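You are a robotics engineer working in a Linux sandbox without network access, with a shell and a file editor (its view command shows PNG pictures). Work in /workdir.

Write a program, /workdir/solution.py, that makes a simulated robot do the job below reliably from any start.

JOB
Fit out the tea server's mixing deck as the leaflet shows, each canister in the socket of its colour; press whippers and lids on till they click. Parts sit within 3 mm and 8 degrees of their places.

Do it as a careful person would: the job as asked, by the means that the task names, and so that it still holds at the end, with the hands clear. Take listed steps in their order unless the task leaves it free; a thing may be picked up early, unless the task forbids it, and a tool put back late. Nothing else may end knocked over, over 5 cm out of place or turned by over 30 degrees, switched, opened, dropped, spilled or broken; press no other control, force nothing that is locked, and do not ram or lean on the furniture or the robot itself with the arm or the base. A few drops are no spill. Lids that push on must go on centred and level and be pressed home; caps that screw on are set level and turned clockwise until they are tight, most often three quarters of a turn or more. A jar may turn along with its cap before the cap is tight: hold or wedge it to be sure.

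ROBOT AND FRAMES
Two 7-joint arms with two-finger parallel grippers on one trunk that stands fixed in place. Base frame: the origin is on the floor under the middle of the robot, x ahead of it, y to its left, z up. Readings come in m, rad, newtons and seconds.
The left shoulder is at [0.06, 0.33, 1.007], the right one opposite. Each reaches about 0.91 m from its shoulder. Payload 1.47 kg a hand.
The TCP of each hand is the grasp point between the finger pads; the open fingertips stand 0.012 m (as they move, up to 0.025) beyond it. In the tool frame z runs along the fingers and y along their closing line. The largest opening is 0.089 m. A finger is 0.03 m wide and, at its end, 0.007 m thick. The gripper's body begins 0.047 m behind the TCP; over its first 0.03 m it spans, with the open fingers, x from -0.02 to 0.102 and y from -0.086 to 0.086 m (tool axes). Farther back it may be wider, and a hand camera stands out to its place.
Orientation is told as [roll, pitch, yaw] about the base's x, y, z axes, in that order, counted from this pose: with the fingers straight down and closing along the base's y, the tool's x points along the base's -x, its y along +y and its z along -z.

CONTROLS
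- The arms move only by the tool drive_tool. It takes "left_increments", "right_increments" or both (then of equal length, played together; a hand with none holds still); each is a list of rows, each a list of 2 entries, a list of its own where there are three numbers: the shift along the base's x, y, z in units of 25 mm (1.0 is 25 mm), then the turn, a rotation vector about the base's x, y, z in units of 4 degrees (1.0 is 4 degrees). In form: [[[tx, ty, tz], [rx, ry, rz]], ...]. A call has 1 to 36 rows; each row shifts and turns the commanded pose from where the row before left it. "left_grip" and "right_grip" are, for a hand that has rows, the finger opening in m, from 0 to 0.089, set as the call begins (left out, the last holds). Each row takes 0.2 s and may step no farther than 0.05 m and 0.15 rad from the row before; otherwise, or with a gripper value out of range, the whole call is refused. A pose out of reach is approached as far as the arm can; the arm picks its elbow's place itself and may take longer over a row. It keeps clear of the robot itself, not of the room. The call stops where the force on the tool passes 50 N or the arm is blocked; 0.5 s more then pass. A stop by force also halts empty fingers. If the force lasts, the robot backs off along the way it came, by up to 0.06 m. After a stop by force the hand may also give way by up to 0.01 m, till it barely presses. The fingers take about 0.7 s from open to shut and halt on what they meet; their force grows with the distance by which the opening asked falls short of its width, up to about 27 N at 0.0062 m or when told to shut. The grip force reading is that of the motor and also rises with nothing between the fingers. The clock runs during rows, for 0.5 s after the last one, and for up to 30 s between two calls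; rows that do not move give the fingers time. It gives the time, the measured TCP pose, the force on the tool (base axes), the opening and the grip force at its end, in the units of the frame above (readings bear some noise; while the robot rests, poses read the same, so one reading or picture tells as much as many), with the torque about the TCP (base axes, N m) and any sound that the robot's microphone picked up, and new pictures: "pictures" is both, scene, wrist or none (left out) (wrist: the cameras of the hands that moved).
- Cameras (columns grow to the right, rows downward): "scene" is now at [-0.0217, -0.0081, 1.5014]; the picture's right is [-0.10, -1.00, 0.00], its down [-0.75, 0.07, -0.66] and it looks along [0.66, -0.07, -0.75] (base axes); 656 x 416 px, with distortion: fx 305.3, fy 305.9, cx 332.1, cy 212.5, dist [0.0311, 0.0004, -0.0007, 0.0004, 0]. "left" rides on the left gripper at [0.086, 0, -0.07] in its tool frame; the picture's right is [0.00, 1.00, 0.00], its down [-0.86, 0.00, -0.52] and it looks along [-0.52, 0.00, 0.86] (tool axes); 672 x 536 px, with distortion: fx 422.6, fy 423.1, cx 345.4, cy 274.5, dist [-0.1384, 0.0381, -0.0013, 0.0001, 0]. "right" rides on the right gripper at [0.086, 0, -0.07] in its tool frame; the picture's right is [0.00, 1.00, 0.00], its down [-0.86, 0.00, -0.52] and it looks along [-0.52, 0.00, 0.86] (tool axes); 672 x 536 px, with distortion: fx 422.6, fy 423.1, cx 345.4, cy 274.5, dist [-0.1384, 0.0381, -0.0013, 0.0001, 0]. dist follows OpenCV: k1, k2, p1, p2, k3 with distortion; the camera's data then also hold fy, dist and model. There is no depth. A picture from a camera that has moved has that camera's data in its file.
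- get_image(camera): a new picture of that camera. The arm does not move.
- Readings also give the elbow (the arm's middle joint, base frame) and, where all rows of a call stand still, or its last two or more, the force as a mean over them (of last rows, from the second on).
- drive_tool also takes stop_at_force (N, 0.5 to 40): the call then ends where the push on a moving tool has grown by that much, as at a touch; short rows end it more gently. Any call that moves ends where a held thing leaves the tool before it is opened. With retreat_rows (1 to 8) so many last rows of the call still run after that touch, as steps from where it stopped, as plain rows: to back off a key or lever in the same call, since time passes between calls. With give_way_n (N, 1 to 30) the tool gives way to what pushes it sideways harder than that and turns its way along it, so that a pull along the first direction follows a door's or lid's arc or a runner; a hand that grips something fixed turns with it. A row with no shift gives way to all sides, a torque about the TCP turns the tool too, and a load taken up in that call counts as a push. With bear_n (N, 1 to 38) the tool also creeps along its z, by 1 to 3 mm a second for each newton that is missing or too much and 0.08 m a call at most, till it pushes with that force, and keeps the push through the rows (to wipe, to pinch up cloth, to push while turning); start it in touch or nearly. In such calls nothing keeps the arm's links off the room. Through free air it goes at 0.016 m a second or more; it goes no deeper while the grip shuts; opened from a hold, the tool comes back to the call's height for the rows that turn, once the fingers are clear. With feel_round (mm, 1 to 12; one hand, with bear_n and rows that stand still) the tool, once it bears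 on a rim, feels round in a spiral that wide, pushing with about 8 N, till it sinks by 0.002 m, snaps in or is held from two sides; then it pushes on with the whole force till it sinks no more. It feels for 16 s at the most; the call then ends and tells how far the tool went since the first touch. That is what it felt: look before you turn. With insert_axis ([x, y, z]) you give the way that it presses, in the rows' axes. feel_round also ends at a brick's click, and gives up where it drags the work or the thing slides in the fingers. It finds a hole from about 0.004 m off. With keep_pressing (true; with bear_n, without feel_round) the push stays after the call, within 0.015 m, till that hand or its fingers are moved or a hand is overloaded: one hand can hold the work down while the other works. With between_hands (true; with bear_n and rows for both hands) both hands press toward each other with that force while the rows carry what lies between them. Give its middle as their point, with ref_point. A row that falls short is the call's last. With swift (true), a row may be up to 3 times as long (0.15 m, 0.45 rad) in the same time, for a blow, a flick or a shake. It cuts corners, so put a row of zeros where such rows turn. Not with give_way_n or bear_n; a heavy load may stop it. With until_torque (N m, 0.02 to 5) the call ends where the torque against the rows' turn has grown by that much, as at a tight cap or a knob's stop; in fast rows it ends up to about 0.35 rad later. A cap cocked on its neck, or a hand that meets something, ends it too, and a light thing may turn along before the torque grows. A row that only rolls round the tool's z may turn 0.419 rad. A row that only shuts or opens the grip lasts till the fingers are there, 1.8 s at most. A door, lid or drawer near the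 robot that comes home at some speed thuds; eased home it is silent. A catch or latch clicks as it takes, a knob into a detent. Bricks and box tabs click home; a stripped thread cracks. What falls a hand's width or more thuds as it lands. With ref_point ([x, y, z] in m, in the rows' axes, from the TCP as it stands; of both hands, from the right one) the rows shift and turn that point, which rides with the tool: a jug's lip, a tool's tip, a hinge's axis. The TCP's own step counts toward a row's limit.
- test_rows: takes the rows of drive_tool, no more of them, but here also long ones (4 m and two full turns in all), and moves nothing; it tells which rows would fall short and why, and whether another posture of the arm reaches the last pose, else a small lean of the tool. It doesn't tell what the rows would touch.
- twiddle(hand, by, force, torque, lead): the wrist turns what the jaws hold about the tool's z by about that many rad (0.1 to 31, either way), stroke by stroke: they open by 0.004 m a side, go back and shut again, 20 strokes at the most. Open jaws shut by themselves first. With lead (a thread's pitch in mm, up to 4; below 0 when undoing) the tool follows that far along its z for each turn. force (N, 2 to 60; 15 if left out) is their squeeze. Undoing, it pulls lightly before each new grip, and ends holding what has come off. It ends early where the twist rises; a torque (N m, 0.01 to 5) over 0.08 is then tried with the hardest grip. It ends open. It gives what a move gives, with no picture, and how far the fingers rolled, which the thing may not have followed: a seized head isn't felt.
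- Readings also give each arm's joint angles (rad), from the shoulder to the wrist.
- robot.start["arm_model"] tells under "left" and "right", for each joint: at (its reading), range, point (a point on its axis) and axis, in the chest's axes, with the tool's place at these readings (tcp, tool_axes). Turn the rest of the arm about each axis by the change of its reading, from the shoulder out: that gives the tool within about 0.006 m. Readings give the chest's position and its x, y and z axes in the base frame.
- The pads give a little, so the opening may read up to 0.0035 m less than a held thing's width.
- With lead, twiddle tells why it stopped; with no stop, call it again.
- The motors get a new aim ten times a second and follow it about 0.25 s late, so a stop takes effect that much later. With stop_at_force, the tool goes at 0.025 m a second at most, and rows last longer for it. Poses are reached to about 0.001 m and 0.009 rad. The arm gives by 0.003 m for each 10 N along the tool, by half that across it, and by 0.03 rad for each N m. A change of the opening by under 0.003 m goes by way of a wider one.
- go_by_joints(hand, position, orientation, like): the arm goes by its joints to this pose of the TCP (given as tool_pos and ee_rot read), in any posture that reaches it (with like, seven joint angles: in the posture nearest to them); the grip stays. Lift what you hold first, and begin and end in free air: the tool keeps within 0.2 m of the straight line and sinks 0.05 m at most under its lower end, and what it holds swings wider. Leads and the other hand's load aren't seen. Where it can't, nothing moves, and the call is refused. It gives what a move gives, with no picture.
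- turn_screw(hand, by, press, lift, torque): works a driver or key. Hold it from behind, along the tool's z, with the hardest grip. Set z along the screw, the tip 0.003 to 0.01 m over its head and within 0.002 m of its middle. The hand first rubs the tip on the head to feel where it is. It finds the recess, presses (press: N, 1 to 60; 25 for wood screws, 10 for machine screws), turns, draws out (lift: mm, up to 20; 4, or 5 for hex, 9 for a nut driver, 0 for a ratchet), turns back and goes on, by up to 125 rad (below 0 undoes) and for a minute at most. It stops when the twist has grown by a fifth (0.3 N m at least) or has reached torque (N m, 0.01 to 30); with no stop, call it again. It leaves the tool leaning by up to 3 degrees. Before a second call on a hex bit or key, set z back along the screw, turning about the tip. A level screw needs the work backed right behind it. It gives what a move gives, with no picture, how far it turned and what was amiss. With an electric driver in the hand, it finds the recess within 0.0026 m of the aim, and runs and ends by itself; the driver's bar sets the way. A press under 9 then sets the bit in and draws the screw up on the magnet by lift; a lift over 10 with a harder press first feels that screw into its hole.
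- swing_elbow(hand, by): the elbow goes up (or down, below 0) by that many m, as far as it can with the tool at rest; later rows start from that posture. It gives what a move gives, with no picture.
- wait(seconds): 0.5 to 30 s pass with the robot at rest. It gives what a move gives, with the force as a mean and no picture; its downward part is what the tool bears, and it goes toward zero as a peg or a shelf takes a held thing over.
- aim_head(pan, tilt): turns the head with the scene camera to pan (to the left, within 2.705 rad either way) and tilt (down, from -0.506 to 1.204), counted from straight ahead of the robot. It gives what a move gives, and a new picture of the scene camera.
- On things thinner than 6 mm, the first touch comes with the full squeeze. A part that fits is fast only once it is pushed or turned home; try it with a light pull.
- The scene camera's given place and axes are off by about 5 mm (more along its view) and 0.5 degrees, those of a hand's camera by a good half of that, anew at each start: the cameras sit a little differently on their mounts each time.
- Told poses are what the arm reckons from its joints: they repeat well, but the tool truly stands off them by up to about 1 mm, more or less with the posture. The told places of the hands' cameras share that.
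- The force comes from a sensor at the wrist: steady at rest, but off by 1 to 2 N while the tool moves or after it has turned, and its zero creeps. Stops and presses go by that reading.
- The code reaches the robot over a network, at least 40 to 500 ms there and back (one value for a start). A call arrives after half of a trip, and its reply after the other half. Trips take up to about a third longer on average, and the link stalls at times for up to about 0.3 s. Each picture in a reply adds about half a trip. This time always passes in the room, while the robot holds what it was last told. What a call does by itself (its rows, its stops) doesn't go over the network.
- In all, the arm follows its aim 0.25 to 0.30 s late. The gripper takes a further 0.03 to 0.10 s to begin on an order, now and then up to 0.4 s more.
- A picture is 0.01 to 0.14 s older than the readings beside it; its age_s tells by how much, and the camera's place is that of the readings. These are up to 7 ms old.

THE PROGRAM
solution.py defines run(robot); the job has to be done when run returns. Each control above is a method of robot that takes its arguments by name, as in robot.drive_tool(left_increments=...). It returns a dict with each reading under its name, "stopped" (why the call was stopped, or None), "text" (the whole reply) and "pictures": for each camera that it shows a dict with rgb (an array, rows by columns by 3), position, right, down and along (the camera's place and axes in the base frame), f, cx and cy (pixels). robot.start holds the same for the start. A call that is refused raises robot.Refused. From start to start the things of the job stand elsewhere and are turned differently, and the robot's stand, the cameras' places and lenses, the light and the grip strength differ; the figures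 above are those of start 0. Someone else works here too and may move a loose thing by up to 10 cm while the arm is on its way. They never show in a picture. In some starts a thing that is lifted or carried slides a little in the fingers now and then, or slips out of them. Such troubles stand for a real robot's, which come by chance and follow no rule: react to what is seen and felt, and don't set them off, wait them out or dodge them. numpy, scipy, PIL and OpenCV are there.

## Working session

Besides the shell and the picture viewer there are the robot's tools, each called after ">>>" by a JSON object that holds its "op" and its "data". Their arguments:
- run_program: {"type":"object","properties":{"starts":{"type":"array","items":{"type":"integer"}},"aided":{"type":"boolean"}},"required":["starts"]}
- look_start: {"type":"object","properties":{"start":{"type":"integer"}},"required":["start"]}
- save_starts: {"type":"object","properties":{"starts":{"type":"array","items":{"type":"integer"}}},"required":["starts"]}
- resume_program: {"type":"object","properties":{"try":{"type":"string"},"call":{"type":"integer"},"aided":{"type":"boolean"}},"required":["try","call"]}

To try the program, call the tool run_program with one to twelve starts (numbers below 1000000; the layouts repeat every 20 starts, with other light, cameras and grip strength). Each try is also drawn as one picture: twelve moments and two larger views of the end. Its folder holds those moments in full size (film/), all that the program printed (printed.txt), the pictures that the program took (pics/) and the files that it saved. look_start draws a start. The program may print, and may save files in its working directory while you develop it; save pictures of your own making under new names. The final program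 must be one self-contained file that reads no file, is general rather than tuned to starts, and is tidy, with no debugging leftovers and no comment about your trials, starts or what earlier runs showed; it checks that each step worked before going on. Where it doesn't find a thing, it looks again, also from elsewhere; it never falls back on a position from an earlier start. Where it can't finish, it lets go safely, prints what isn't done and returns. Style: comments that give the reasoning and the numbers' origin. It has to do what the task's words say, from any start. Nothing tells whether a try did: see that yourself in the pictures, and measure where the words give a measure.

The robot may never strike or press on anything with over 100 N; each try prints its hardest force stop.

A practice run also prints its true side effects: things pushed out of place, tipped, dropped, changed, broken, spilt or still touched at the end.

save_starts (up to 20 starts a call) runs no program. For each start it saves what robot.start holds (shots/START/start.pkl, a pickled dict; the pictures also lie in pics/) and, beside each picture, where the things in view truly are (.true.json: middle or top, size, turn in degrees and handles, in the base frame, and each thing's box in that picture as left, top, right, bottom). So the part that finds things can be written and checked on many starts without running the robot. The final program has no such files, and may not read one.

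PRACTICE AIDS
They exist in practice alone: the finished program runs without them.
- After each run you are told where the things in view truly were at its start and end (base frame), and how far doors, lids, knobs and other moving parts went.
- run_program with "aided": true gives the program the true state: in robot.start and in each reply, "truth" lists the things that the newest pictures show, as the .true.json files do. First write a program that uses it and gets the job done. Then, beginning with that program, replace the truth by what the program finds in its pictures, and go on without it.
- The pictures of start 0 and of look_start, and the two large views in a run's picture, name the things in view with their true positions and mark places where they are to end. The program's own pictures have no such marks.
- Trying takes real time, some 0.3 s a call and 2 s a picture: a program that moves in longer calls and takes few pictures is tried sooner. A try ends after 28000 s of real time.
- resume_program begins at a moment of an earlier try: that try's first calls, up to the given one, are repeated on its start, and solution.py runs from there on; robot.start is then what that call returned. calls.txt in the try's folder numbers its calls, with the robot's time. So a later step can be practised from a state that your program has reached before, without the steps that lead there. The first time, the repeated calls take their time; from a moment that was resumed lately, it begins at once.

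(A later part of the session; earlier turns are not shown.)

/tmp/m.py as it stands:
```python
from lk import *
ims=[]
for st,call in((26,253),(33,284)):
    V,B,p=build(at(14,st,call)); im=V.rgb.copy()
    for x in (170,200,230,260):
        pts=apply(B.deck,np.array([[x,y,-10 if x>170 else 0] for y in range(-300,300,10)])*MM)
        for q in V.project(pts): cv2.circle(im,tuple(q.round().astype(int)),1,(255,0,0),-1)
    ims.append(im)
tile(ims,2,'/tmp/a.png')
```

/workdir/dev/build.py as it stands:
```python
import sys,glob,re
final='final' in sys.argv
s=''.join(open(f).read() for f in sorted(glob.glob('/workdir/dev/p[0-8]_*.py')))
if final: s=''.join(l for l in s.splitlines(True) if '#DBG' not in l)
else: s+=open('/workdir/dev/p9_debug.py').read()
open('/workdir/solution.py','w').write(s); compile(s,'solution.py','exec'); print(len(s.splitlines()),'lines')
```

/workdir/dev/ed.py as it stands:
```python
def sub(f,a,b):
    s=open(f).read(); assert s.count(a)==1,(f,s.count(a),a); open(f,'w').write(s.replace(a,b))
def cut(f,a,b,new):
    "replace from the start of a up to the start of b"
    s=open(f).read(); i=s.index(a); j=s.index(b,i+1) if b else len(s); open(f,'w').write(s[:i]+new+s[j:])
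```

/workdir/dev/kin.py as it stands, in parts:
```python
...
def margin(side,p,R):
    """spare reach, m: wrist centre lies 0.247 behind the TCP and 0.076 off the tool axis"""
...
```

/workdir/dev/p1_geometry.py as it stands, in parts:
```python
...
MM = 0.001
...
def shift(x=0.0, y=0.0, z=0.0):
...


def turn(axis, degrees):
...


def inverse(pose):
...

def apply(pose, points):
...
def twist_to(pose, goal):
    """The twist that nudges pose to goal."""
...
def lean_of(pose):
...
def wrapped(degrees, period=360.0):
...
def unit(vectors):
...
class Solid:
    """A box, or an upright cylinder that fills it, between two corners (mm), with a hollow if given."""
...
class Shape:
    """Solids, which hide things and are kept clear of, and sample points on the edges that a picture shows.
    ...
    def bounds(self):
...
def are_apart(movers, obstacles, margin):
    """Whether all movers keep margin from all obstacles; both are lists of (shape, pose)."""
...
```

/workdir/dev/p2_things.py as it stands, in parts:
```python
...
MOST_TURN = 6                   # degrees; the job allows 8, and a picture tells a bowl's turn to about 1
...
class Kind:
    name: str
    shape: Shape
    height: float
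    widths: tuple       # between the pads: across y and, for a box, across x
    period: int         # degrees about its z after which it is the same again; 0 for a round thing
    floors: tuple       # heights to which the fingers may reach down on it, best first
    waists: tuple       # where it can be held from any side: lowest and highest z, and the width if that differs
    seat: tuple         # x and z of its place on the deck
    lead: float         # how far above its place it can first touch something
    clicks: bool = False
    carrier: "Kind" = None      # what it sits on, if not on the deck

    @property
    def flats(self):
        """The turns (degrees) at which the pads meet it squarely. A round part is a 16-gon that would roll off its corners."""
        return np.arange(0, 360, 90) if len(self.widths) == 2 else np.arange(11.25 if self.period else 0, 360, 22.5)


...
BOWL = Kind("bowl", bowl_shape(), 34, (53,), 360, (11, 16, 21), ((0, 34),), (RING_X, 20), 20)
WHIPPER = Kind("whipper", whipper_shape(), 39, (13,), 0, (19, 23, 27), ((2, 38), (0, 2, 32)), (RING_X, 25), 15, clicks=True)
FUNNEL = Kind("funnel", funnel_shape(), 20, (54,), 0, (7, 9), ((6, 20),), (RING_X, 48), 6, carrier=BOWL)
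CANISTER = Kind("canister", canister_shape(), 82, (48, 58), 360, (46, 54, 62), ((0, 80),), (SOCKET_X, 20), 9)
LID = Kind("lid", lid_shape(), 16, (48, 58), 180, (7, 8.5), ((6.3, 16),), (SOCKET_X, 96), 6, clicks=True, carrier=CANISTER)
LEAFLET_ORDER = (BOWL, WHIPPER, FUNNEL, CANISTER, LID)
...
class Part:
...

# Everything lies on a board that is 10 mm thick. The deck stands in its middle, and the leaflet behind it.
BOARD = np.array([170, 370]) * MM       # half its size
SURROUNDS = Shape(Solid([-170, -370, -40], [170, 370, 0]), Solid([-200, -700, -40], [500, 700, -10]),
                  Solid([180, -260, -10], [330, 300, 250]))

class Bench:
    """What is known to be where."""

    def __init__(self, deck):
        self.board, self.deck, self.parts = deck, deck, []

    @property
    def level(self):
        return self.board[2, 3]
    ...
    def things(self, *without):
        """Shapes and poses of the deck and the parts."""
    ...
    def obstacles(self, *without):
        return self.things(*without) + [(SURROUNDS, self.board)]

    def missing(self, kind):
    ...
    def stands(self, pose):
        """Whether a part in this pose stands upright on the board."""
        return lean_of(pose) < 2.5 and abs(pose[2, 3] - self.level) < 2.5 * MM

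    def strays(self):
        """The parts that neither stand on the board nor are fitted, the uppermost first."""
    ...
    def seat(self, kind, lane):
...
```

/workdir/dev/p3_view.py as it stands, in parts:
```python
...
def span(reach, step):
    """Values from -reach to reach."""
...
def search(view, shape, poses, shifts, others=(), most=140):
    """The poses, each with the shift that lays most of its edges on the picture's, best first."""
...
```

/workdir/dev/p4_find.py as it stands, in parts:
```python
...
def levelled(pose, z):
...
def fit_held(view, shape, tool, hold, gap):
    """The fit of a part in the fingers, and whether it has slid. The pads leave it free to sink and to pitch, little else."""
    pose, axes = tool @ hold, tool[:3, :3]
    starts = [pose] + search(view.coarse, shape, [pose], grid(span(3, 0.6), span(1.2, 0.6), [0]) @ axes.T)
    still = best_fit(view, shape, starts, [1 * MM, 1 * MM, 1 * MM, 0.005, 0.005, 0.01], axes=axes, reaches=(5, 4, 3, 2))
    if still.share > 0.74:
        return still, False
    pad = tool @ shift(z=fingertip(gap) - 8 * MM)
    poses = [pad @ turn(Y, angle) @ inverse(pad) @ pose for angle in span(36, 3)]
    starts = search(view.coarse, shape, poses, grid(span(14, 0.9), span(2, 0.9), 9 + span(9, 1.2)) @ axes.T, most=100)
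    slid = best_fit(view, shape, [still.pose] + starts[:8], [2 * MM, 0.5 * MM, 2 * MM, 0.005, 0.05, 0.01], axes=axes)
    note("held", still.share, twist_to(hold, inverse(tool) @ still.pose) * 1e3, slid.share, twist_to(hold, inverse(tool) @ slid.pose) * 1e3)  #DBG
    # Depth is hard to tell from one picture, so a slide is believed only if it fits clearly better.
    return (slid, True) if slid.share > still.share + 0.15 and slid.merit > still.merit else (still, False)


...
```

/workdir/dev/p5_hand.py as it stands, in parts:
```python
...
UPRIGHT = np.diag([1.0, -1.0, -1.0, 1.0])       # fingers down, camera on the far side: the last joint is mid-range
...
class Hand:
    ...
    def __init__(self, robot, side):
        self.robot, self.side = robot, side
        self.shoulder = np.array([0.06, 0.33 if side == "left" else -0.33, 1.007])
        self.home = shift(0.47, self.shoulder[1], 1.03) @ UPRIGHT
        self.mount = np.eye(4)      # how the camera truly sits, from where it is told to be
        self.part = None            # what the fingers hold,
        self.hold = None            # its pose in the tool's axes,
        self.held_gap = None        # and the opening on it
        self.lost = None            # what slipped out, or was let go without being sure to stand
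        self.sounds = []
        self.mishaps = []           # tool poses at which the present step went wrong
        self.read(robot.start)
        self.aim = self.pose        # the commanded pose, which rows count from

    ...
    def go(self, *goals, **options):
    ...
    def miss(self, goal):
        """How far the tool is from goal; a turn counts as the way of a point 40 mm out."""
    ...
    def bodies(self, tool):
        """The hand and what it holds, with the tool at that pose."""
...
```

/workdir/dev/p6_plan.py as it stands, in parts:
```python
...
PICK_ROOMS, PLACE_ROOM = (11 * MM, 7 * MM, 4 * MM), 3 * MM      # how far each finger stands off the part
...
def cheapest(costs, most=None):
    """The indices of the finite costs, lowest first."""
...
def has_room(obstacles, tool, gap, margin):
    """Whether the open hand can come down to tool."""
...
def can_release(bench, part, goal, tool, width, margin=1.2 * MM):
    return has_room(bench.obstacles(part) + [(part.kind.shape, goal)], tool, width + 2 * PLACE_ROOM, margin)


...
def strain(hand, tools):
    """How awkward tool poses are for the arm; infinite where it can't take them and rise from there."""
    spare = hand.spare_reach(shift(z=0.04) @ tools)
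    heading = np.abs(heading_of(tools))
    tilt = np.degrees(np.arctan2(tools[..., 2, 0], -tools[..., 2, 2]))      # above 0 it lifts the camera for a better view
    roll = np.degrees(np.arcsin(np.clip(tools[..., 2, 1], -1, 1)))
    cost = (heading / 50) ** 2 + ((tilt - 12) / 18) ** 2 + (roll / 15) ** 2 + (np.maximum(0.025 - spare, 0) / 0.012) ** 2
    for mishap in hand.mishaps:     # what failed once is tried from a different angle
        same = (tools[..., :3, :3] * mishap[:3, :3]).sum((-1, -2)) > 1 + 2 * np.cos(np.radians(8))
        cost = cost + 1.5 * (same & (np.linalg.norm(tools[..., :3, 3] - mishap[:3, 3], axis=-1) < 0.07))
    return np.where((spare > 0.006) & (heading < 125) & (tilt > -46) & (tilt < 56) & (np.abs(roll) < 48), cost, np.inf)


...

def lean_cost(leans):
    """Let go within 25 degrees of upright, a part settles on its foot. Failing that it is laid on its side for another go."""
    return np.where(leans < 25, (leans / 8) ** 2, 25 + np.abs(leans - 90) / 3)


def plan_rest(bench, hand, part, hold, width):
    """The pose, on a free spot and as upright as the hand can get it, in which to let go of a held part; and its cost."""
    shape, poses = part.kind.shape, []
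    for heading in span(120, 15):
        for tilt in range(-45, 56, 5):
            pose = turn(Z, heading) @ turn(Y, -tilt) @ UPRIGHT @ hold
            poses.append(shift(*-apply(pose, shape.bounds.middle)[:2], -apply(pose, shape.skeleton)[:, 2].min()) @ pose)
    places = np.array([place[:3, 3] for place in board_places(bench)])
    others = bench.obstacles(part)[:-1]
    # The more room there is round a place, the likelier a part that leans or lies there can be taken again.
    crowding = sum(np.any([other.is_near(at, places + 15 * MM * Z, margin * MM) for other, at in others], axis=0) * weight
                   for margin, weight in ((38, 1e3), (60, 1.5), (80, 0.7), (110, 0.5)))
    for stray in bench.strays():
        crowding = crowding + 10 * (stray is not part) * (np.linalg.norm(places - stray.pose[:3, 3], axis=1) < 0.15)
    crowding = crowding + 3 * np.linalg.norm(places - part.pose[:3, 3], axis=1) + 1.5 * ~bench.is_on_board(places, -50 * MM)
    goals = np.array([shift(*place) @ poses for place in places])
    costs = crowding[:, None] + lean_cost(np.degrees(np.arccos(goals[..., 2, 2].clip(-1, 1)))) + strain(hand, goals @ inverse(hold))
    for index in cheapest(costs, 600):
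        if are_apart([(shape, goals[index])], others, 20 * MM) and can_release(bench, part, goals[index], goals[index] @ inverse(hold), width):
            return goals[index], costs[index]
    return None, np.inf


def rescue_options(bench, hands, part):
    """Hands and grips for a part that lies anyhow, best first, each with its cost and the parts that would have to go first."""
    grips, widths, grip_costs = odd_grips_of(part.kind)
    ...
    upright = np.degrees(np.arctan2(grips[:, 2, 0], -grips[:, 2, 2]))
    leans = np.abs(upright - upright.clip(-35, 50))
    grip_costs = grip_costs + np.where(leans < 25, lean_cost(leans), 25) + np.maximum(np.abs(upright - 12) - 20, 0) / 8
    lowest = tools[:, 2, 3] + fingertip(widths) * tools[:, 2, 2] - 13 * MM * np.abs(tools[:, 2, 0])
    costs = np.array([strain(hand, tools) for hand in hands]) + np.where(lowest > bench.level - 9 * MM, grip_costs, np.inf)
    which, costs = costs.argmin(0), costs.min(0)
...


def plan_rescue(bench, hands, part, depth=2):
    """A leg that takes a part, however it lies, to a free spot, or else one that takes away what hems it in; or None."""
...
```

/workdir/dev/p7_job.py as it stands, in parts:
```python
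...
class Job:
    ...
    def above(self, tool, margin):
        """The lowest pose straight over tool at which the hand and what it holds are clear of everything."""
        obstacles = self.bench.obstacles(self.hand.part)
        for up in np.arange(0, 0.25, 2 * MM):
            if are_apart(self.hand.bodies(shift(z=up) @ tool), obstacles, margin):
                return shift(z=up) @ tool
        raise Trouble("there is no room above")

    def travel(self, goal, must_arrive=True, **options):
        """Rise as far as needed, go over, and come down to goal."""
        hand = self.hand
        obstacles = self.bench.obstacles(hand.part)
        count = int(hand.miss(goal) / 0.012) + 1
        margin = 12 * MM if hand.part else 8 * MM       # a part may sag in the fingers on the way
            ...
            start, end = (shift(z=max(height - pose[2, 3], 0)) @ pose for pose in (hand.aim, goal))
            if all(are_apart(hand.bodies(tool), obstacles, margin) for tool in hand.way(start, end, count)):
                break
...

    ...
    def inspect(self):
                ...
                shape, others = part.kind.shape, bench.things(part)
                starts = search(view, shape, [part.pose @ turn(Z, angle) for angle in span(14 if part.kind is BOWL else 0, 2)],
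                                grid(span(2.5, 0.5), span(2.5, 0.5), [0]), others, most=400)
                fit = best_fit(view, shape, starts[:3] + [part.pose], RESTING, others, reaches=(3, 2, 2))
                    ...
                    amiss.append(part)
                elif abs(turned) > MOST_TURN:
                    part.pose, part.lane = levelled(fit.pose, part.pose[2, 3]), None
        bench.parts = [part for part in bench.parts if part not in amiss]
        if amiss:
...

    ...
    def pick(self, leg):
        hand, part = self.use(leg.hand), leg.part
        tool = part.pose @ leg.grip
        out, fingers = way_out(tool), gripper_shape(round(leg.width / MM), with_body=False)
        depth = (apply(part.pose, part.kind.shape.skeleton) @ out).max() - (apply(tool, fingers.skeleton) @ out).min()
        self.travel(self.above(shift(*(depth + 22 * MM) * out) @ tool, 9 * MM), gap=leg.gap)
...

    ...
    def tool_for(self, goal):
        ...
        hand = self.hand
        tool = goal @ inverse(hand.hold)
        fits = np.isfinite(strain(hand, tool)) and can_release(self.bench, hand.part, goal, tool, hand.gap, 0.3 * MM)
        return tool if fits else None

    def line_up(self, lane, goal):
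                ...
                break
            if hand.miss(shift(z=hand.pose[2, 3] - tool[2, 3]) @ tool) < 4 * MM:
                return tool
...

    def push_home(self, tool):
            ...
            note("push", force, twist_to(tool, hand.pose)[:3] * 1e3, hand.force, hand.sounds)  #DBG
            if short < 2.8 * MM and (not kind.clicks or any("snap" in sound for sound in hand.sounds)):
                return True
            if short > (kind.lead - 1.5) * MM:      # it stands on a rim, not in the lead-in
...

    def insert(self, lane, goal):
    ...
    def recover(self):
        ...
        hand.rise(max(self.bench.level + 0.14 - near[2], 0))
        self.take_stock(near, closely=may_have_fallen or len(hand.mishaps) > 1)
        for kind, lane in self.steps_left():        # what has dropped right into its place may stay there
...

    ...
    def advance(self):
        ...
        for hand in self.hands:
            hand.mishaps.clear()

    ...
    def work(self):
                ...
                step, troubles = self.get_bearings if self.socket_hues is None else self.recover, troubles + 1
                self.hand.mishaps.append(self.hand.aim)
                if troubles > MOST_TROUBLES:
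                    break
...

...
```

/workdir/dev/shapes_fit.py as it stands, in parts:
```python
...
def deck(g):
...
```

View /tmp/a.png

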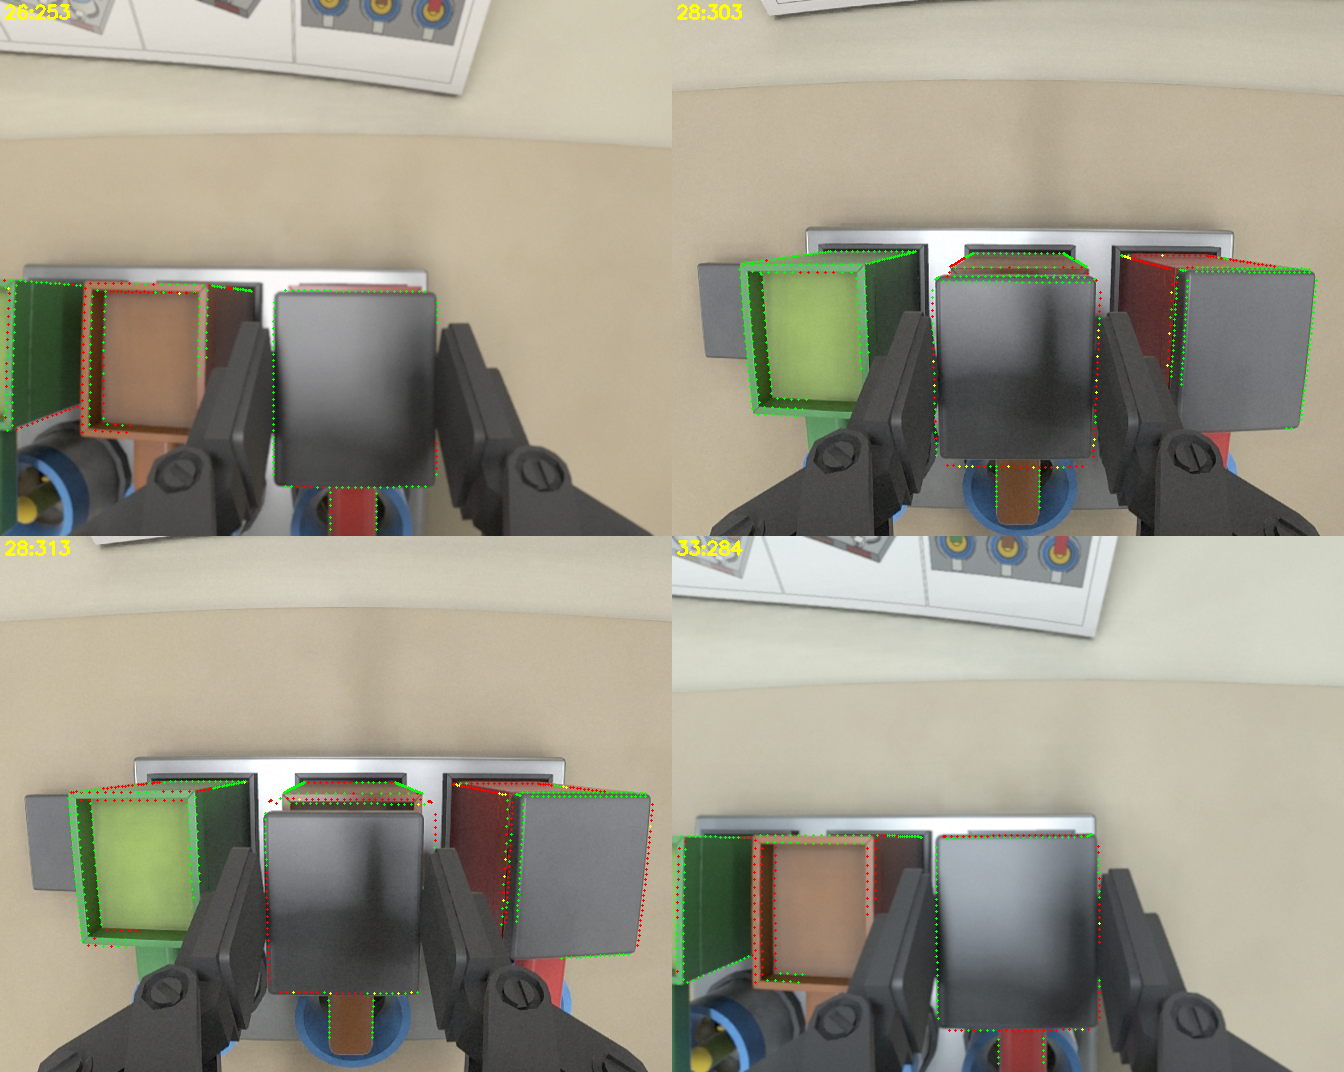

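```bash
cd /workdir/dev; cp /tmp/m.py t31.py; python3 t31.py
```

```text
(no output)
```

View /tmp/a.png

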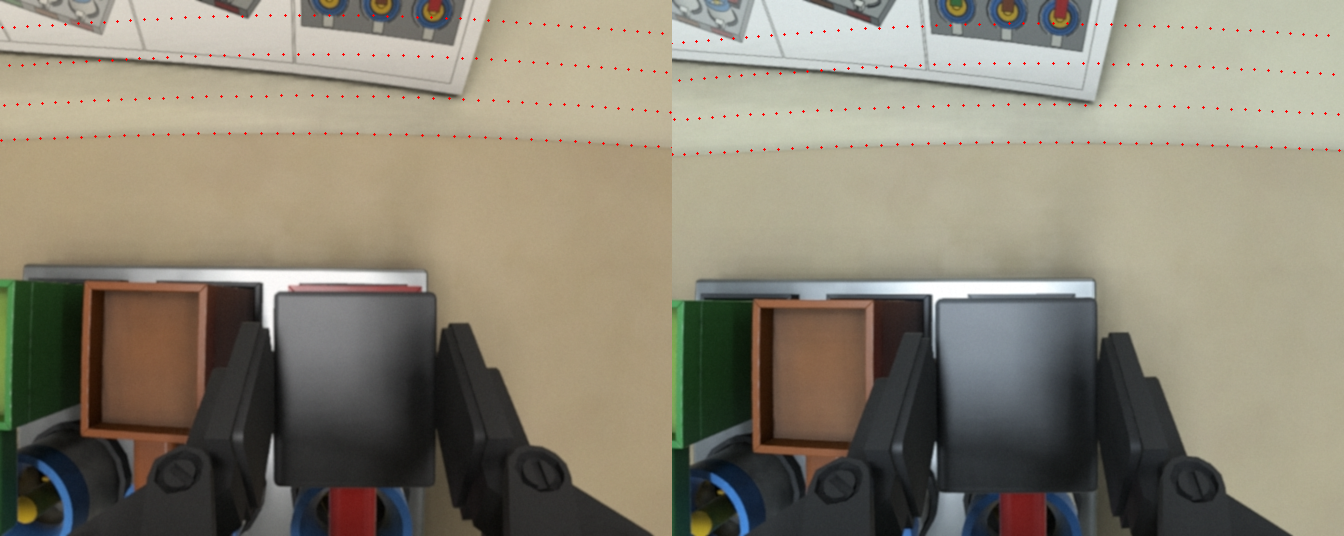

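```bash
cd /workdir/dev; cat > /tmp/e.py <<'E'
import sys; sys.path.insert(0,'/workdir/dev')
from ed import *
f='p2_things.py'
sub(f,'''    carrier: "Kind" = None      # what it sits on, if not on the deck
''','''    carrier: "Kind" = None      # what it sits on, if not on the deck
    stand_off: float = 0        # how far before its place it is held for a picture, if it would hide the place
''')
sub(f,"6, clicks=True, carrier=CANISTER)","6, clicks=True, carrier=CANISTER, stand_off=70)")
cut(f,"# Everything lies on a board","class Bench",'''# Everything lies on a board that is 10 mm thick. The deck stands in its middle, and the leaflet 200 mm behind that.
BOARD = np.array([170, 370]) * MM       # half its size
TABLE = Shape(Solid([-170, -370, -40], [170, 370, 0]), Solid([-200, -700, -40], [500, 700, -10]))
LEAFLET = Shape(Solid([190, -260, -10], [330, 300, 250]))


''')
sub(f,'''        return self.things(*without) + [(SURROUNDS, self.board)]
''','''        return self.things(*without) + [(TABLE, self.board), (LEAFLET, self.board)]

    def is_clear(self, movers, margin, *without):
        """The leaflet leans away, so it needs no margin."""
        obstacles = self.obstacles(*without)
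        return are_apart(movers, obstacles[:-1], margin) and are_apart(movers, obstacles[-1:], -5 * MM)
''')
f='p4_find.py'
sub(f,'''    return (slid, True) if slid.share > still.share + 0.15 and slid.merit > still.merit else (still, False)
''','''    if slid.share < still.share + 0.15 or slid.merit < still.merit:
        return still, False
    twist = twist_to(pose, slid.pose)
    return slid, np.linalg.norm(twist[:3]) > 4 * MM or np.linalg.norm(twist[3:]) > np.radians(2)
''')
f='p5_hand.py'
sub(f,'''        self.home = shift(0.47, self.shoulder[1], 1.03) @ UPRIGHT
''','''        self.home = shift(0.42, 1.45 * self.shoulder[1], 1.03) @ UPRIGHT       # out of the other arm's way
''')
sub(f,'''        self.mishaps = []           # tool poses at which the present step went wrong
''','''        self.tried = []             # tool poses that have been tried for the present step
''')
f='p6_plan.py'
sub(f,'''    return has_room(bench.obstacles(part) + [(part.kind.shape, goal)], tool, width + 2 * PLACE_ROOM, margin)
''','''    gap = width + 2 * PLACE_ROOM
    return has_room(bench.obstacles(part), tool, gap, margin) and has_room([(part.kind.shape, goal)], tool, gap, -1 * MM)
''')
sub(f,'''    for mishap in hand.mishaps:     # what failed once is tried from a different angle
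        same = (tools[..., :3, :3] * mishap[:3, :3]).sum((-1, -2)) > 1 + 2 * np.cos(np.radians(8))
        cost = cost + 1.5 * (same & (np.linalg.norm(tools[..., :3, 3] - mishap[:3, 3], axis=-1) < 0.07))
''','''    for tried in hand.tried:        # what failed once is tried from a different angle
        same = (tools[..., :3, :3] * tried[:3, :3]).sum((-1, -2)) > 1 + 2 * np.cos(np.radians(8))
        cost = cost + 1.0 * (same & (np.linalg.norm(tools[..., :3, 3] - tried[:3, 3], axis=-1) < 0.05))
''')
cut(f,"def lean_cost","def plan_rest",'''def lean_cost(leans):
    """Let go within 25 degrees of upright, a part settles on its foot. Failing that it is laid on its side for another go."""
    return np.where(leans < 25, (leans / 8) ** 2, 25 + np.abs(leans - 90) / 3)


''')
sub(f,"    others = bench.obstacles(part)[:-1]\n","    others = bench.things(part)\n")
cut(f,"    costs = crowding[:, None] + lean_cost(","def rescue_options",'''    leans = np.degrees(np.arccos(goals[..., 2, 2].clip(-1, 1)))
    # A lying part is easiest to stand up with its top toward the robot: the fingers can then start out pointing forward.
    costs = crowding[:, None] + lean_cost(leans) + (leans >= 25) * 8 * (1 + goals[..., 0, 2]) + strain(hand, goals @ inverse(hold))
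    for index in cheapest(costs, 1500):
        if are_apart([(shape, goals[index])], others, 20 * MM) and can_release(bench, part, goals[index], goals[index] @ inverse(hold), width):
            return goals[index], costs[index]
    return None, np.inf


''')
f='p7_job.py'
sub(f,'''        obstacles = self.bench.obstacles(self.hand.part)
        for up in np.arange(0, 0.25, 2 * MM):
            if are_apart(self.hand.bodies(shift(z=up) @ tool), obstacles, margin):
''','''        for up in np.arange(0, 0.25, 2 * MM):
            if self.bench.is_clear(self.hand.bodies(shift(z=up) @ tool), margin, self.hand.part):
''')
sub(f,'''        obstacles = self.bench.obstacles(hand.part)
        count =''','''        count =''')
sub(f,"all(are_apart(hand.bodies(tool), obstacles, margin) for tool","all(self.bench.is_clear(hand.bodies(tool), margin, hand.part) for tool")
sub(f,'''                starts = search(view, shape, [part.pose @ turn(Z, angle) for angle in span(14 if part.kind is BOWL else 0, 2)],
''','''                seat = bench.seat(part.kind, part.lane)
                starts = search(view, shape, [seat @ turn(Z, angle) for angle in span(14 if part.kind is BOWL else 0, 2)],
''')
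sub(f,'''                elif abs(turned) > MOST_TURN:
                    part.pose, part.lane = levelled(fit.pose, part.pose[2, 3]), None
''','''                elif fit.share > 0.7:
                    part.pose = levelled(fit.pose, seat[2, 3])
                    part.lane = part.lane if abs(turned) < MOST_TURN else None
''')
sub(f,'''        tool = part.pose @ leg.grip
        out, fingers''','''        tool = part.pose @ leg.grip
        hand.tried += [tool, leg.goal @ leg.grip]
        out, fingers''')
sub(f,"can_release(self.bench, hand.part, goal, tool, hand.gap, 0.3 * MM)","can_release(self.bench, hand.part, goal, tool, hand.gap, -1 * MM)")
sub(f,'''        tool = goal @ inverse(hand.hold)
        for _ in range(4):
            self.travel(self.above(tool, 13 * MM))
''','''        tool, back = goal @ inverse(hand.hold), shift(*-kind.stand_off * MM * self.bench.deck[:3, 0])
        for _ in range(4):
            self.travel(self.above(back @ self.above(tool, 13 * MM), 13 * MM))
''')
sub(f,"            if hand.miss(shift(z=hand.pose[2, 3] - tool[2, 3]) @ tool) < 4 * MM:","            if hand.miss(shift(z=hand.pose[2, 3] - tool[2, 3]) @ back @ tool) < 4 * MM:")
sub(f,'''            if short < 2.8 * MM and (not kind.clicks or any("snap" in sound for sound in hand.sounds)):
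''','''            if any("snap" in sound for sound in hand.sounds) if kind.clicks else short < 2.8 * MM:
''')
sub(f,"closely=may_have_fallen or len(hand.mishaps) > 1)","closely=may_have_fallen or len(hand.tried) > 2)")
sub(f,"            hand.mishaps.clear()","            hand.tried.clear()")
sub(f,"                self.hand.mishaps.append(self.hand.aim)\n","")
E
python3 /tmp/e.py; grep -n "mishap\|SURROUNDS" p*.py; python3 build.py; timeout 500 python3 t24.py 14:29:1:2:3
```

```text
1846 lines
14:29:1:2:3 1 bowl 31 s err [-0.3 -0.6 -2.2] lean 1 0 4 s   0    0 bowl right 3.18 71.00 <564 -194 776 h7 t10> <565 -231 779 h0 t10> 0.00
14:29:1:2:3 2 bowl 34 s err [-0.1 -1.  -1.2] lean 0 0 
14:29:1:2:3 3 whipper 11 s err [ 0.2 -0.6 -2.1] lean 105 105 5 s   0    0 whipper right 74.30 23.00 <737 -88 802 h-0 t6> <552 -231 790 h120 t20> 90.00
```

```bash
cd /workdir/dev; sed -i 's/abs(pose\[2, 3\] - self.level) < 2.5 \* MM/abs(pose[2, 3] - self.level) < 4 * MM/' p2_things.py; python3 build.py; cat > t32.py <<'E'
"""chains of rescues from made-up resting poses"""
from t24 import *
solution.note=lambda *a:None
def scene(kind,n,rng):
    B=Bench(shift(.69,rng.uniform(-.06,-.005),.75)); home={BOWL:(-112,-172,-82),FUNNEL:(-28,-172,-82),WHIPPER:(43,-172,-82),CANISTER:(-75.5,168,82),LID:(35,168,82)}
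    for k in LEAFLET_ORDER:
        for i in range(3):
            j,me=LEAFLET_ORDER.index(k),LEAFLET_ORDER.index(kind)
            if j<me or (j==me and i<n):
                lane=2-i if k in(CANISTER,LID) else i; B.parts.append(Part(k,B.seat(k,lane),lane=lane))
            elif not(j==me and i==n):
                x,y,d=home[k]; B.parts.append(Part(k,B.deck@shift(x*MM,(y+d*i)*MM)))
    x,y,d=home[kind]; return B,B.deck@shift(x*MM,(y+d*n)*MM)
def drop(kind,pose,level):
    return shift(z=level-apply(pose,kind.shape.skeleton)[:,2].min())@pose
def settle(kind,pose,B):
    l=lean_of(pose); c=apply(pose,kind.shape.bounds.middle)
    want=0 if l<30 else 180 if l>150 else 105 if kind is WHIPPER else 90
    ax=unit(np.cross(Z,pose[:3,2])) if l>.1 else X
    p=turn(ax,want-l)@pose
    if want==90 and len(kind.widths)==2:
        a=np.degrees(np.arctan2(p[2,1],p[2,0])); p=p@turn(Z,wrapped(a,90))
    return drop(kind,shift(*c-apply(p,kind.shape.bounds.middle))@p,B.level)
seed=int(sys.argv[1]); rng=np.random.default_rng(seed)
for trial in range(int(sys.argv[2])):
    kind=LEAFLET_ORDER[trial%5]; B,h=scene(kind,int(rng.integers(3)),rng)
    lean={BOWL:[90,180],WHIPPER:[105],FUNNEL:[90,180,180],CANISTER:[90],LID:[90,180,180]}[kind]; lean=rng.choice(lean)
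    for _ in range(500):
        spin=rng.choice([90,180,270] if lean==90 else [0,90]) if kind is not CANISTER else rng.choice([0,90,270])
        p=turn(Z,rng.uniform(0,360))@turn(Y,lean)@turn(Z,spin); c=h[:3,3]+[rng.uniform(-.04,.09),rng.uniform(-.02,.14)*-np.sign(h[1,3]),0]
        p=drop(kind,shift(*c-apply(p,kind.shape.bounds.middle))@p,B.level)
        if are_apart([(kind.shape,p)],B.things(),1*MM): break
    else: continue
    part=Part(kind,p); B.parts.append(part); H=[Hand(R,'left'),Hand(R,'right')]; out=[]
    for step in range(7):
        leg=plan_rescue(B,H,part)
        if not leg: out.append('NO LEG'); break
        out.append(f'{leg.part.kind.name[:3] if leg.part is not part else ""}{lean_of(leg.goal):.0f}({leg.cost:.0f})'); leg.part.pose=settle(leg.part.kind,leg.goal,B); leg.part.lane=None
        if not B.strays(): break
    else: out.append('LOOP')
    print(seed,trial,kind.name,lean,spin,(apply(inverse(B.deck),c)[:2]*1e3).round(),'u',p[:2,2].round(1),*out,flush=True)
E
(timeout 560 python3 t32.py 1 25 > /tmp/o1.txt 2>&1 &  timeout 560 python3 t32.py 2 25 > /tmp/o2.txt 2>&1; wait); cat /tmp/o1.txt /tmp/o2.txt | sort -k3,3
```

```text
1846 lines
1 0 bowl 180 0 [-111. -206.] u [ 0. -0.] 110(93) 10(20)
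1 10 bowl 90 180 [-105. -120.] u [-0.1 -1. ] 10(24)
1 15 bowl 90 270 [-101. -155.] u [0.4 0.9] 10(25)
1 20 bowl 180 90 [-132. -110.] u [ 0. -0.] 135(97) 15(23)
1 5 bowl 90 270 [-115. -322.] u [ 0.5 -0.9] 10(22)
2 0 bowl 90 180 [ -74. -239.] u [0.8 0.5] 10(21)
2 10 bowl 180 90 [-141. -233.] u [-0. -0.] 135(91) 10(22)
2 15 bowl 90 180 [-124.  -42.] u [-0.6 -0.8] 10(25)
2 20 bowl 90 90 [-119. -204.] u [-1.  -0.1] 10(20)
2 5 bowl 90 180 [ -80. -267.] u [-0.4 -0.9] 10(21)
1 13 canister 90 270 [-88. 331.] u [-1.   0.1] 20(20)
1 18 canister 90 0 [-53. 168.] u [-0.7  0.7] 25(62)
1 23 canister 90 90 [-72. 167.] u [ 0. -1.] 15(32)
1 3 canister 90 270 [-91. 339.] u [ 0.3 -0.9] 20(22)
1 8 canister 90 90 [-61. 171.] u [-0.1  1. ] 15(30)
2 13 canister 90 0 [-96. 181.] u [0.9 0.5] 90(60) 5(24)
2 18 canister 90 90 [-73. 241.] u [-0.2  1. ] 25(39)
2 23 canister 90 0 [-96. 154.] u [0.8 0.6] 15(28)
2 3 canister 90 270 [-89. 210.] u [0.8 0.6] 20(21)
2 8 canister 90 0 [-96. 154.] u [1. 0.] 15(27)
1 12 funnel 90 90 [  35. -235.] u [ 0.2 -1. ] 20(24)
1 17 funnel 180 0 [  54. -242.] u [-0.  0.] 105(84) 20(21)
1 2 funnel 90 180 [  51. -186.] u [-0.8 -0.7] 20(22)
1 22 funnel 180 0 [  -9. -203.] u [-0. -0.] 105(84) 20(20)
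1 7 funnel 180 90 [  47. -168.] u [ 0. -0.] 105(84) 20(21)
2 12 funnel 180 90 [  59. -177.] u [-0.  0.] 105(84) 20(21)
2 17 funnel 90 180 [ -14. -313.] u [-0.2  1. ] 20(23)
2 2 funnel 180 90 [ -17. -162.] u [-0. -0.] 105(86) 20(26)
2 22 funnel 90 180 [ -23. -277.] u [-0.3 -1. ] 20(22)
2 7 funnel 90 180 [  60. -203.] u [0.9 0.4] 90(70) 20(22)
1 14 lid 180 90 [ 63. 328.] u [ 0. -0.] 115(87) 20(19)
1 19 lid 90 180 [ 98. 173.] u [-0.8  0.6] 20(20)
1 24 lid 180 0 [ 49. 339.] u [ 0. -0.] 125(92) 20(19)
1 4 lid 180 90 [ 31. 187.] u [-0.  0.] 115(98) 20(21)
1 9 lid 180 0 [ 86. 167.] u [ 0. -0.] 100(86) 20(20)
2 14 lid 180 0 [ 50. 247.] u [-0. -0.] 115(88) 20(19)
2 19 lid 180 90 [ 23. 185.] u [-0. -0.] 105(85) 20(20)
2 24 lid 180 0 [ 14. 220.] u [-0.  0.] 115(88) 20(19)
2 4 lid 180 90 [ 17. 159.] u [0. 0.] 105(94) 20(21)
2 9 lid 180 0 [113. 198.] u [-0.  0.] 105(85) 20(19)
1 1 whipper 105 0 [130. -38.] u [-1.   0.1] 15(41)
1 11 whipper 105 0 [  40. -224.] u [0.3 0.9] 90(74) 15(30)
1 16 whipper 105 90 [  84. -245.] u [ 1.  -0.2] 90(76) 15(30)
1 21 whipper 105 90 [  20. -185.] u [-0.2  1. ] 90(70) 10(31)
1 6 whipper 105 90 [  23. -279.] u [ 0.9 -0.2] 90(73) 15(32)
2 1 whipper 105 90 [  88. -266.] u [-0.2  1. ] 15(35)
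2 11 whipper 105 0 [ 108. -224.] u [-0.9  0.3] 15(29)
2 16 whipper 105 90 [  24. -245.] u [-0.  1.] 15(41)
2 21 whipper 105 0 [ 126. -175.] u [-0.3  0.9] 90(72) 10(31)
2 6 whipper 105 0 [   5. -309.] u [ 0.2 -0.9] 90(63) 15(29)
```

```bash
cd /workdir/dev; cat > /tmp/e.py <<'E'
import sys; sys.path.insert(0,'/workdir/dev')
from ed import *
f='p6_plan.py'
cut(f,"def lean_cost","def plan_rest",'''def lean_cost(leans):
    """Let go within 25 degrees of upright, a part settles on its foot. Failing that it is laid on its side for another go.

    Much beyond 90 degrees a flat part would fall on its head.
    """
    return np.where(leans < 25, (leans / 8) ** 2, 25 + np.abs(leans - 90) / 3 + 2 * np.maximum(leans - 96, 0))


''')
sub(f,'''    leans = np.abs(upright - upright.clip(-35, 50))
    grip_costs = grip_costs + np.where(leans < 25, lean_cost(leans), 25) + np.maximum(np.abs(upright - 12) - 20, 0) / 8
''','''    leans = np.abs(upright - upright.clip(-35, 50))
    grip_costs = (grip_costs + lean_cost(np.where(leans < 25, leans, np.maximum(leans, 90)))
                  + np.maximum(np.abs(upright.clip(-35, 50) - 12) - 20, 0) / 8)
''')
sub('t32.py',"want=0 if l<30 else 180 if l>150 else","want=0 if l<30 else 180 if l>{BOWL:120,FUNNEL:103,LID:101}.get(kind,150) else")
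sub('t32.py',"kind=LEAFLET_ORDER[trial%5]","kind=[BOWL,FUNNEL,LID,LID,FUNNEL,CANISTER,WHIPPER][trial%7]")
E
python3 /tmp/e.py; python3 build.py; (timeout 560 python3 t32.py 3 21 > /tmp/o1.txt 2>&1 &  timeout 560 python3 t32.py 4 21 > /tmp/o2.txt 2>&1; wait); cat /tmp/o1.txt /tmp/o2.txt | sort -k3,3
```

```text
1850 lines
3 0 bowl 90 90 [-140. -287.] u [-0.9 -0.5] 10(20)
3 14 bowl 90 270 [-130. -192.] u [0.9 0.5] 10(20)
3 7 bowl 180 90 [-126. -113.] u [-0. -0.] 95(75) 15(22)
4 0 bowl 180 90 [ -73. -296.] u [0. 0.] 90(72) 10(18)
4 14 bowl 180 0 [-114. -126.] u [-0.  0.] 90(75) 15(22)
4 7 bowl 180 90 [-116. -296.] u [ 0. -0.] 95(71) 10(18)
3 12 canister 90 90 [-81. 261.] u [-0.6  0.8] 20(21)
3 19 canister 90 0 [-115.  298.] u [ 1.  -0.2] 10(18)
3 5 canister 90 270 [-104.  157.] u [-0.7  0.7] 20(37)
4 12 canister 90 0 [-103.  165.] u [-0.8 -0.5] 10(22)
4 19 canister 90 0 [-65. 232.] u [ 0.5 -0.9] 15(26)
4 5 canister 90 0 [-54. 235.] u [-0.4 -0.9] 10(20)
3 1 funnel 90 90 [ -53. -293.] u [-0.1 -1. ] 20(22)
3 11 funnel 90 90 [  38. -143.] u [-0. -1.] 20(23)
3 15 funnel 180 0 [  53. -235.] u [0. 0.] 95(71) 20(24)
3 18 funnel 90 270 [  24. -143.] u [-0.1  1. ] 25(31)
3 4 funnel 90 90 [  53. -159.] u [-0.5 -0.8] 20(22)
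3 8 funnel 90 270 [ -17. -271.] u [ 0.2 -1. ] 20(23)
4 1 funnel 180 0 [   3. -212.] u [ 0. -0.] 95(71) 20(20)
4 11 funnel 90 90 [ -18. -197.] u [0.9 0.4] 20(26)
4 15 funnel 180 0 [ -67. -228.] u [-0. -0.] 95(71) 20(24)
4 18 funnel 180 90 [   2. -223.] u [0. 0.] 95(71) 20(20)
4 4 funnel 90 180 [   8. -149.] u [ 0.9 -0.4] 20(28)
4 8 funnel 180 0 [  -2. -181.] u [0. 0.] 95(73) 20(24)
3 10 lid 180 0 [ 57. 173.] u [-0.  0.] 95(74) 20(19)
3 16 lid 90 270 [125. 165.] u [ 0.7 -0.7] 90(70) 20(21)
3 17 lid 180 0 [ 65. 269.] u [ 0. -0.] 95(73) 20(19)
3 2 lid 180 90 [119. 307.] u [-0. -0.] 95(72) 20(19)
3 3 lid 180 90 [111. 176.] u [-0.  0.] 95(74) 20(19)
3 9 lid 90 90 [ 46. 209.] u [-0.1 -1. ] 90(67) 20(20)
4 10 lid 180 90 [ 69. 171.] u [-0. -0.] 95(73) 20(19)
4 16 lid 90 270 [ 67. 216.] u [-0.7  0.8] 20(20)
4 17 lid 180 90 [ 98. 174.] u [0. 0.] 95(75) 20(19)
4 2 lid 180 0 [ 82. 167.] u [ 0. -0.] 95(73) 20(19)
4 3 lid 180 0 [120. 296.] u [-0. -0.] 95(72) 20(19)
4 9 lid 180 90 [  6. 167.] u [-0. -0.] 95(72) 20(19)
3 13 whipper 105 90 [  17. -203.] u [-0.8 -0.5] 15(40)
3 20 whipper 105 0 [  96. -180.] u [-0.6  0.8] 15(36)
3 6 whipper 105 0 [  42. -277.] u [0.7 0.7] 90(67) 15(28)
4 13 whipper 105 0 [  69. -295.] u [ 0. -1.] 15(44)
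4 20 whipper 105 0 [  52. -231.] u [ 0.1 -1. ] 15(31)
4 6 whipper 105 0 [  63. -216.] u [0.4 0.9] 90(68) 15(28)
```

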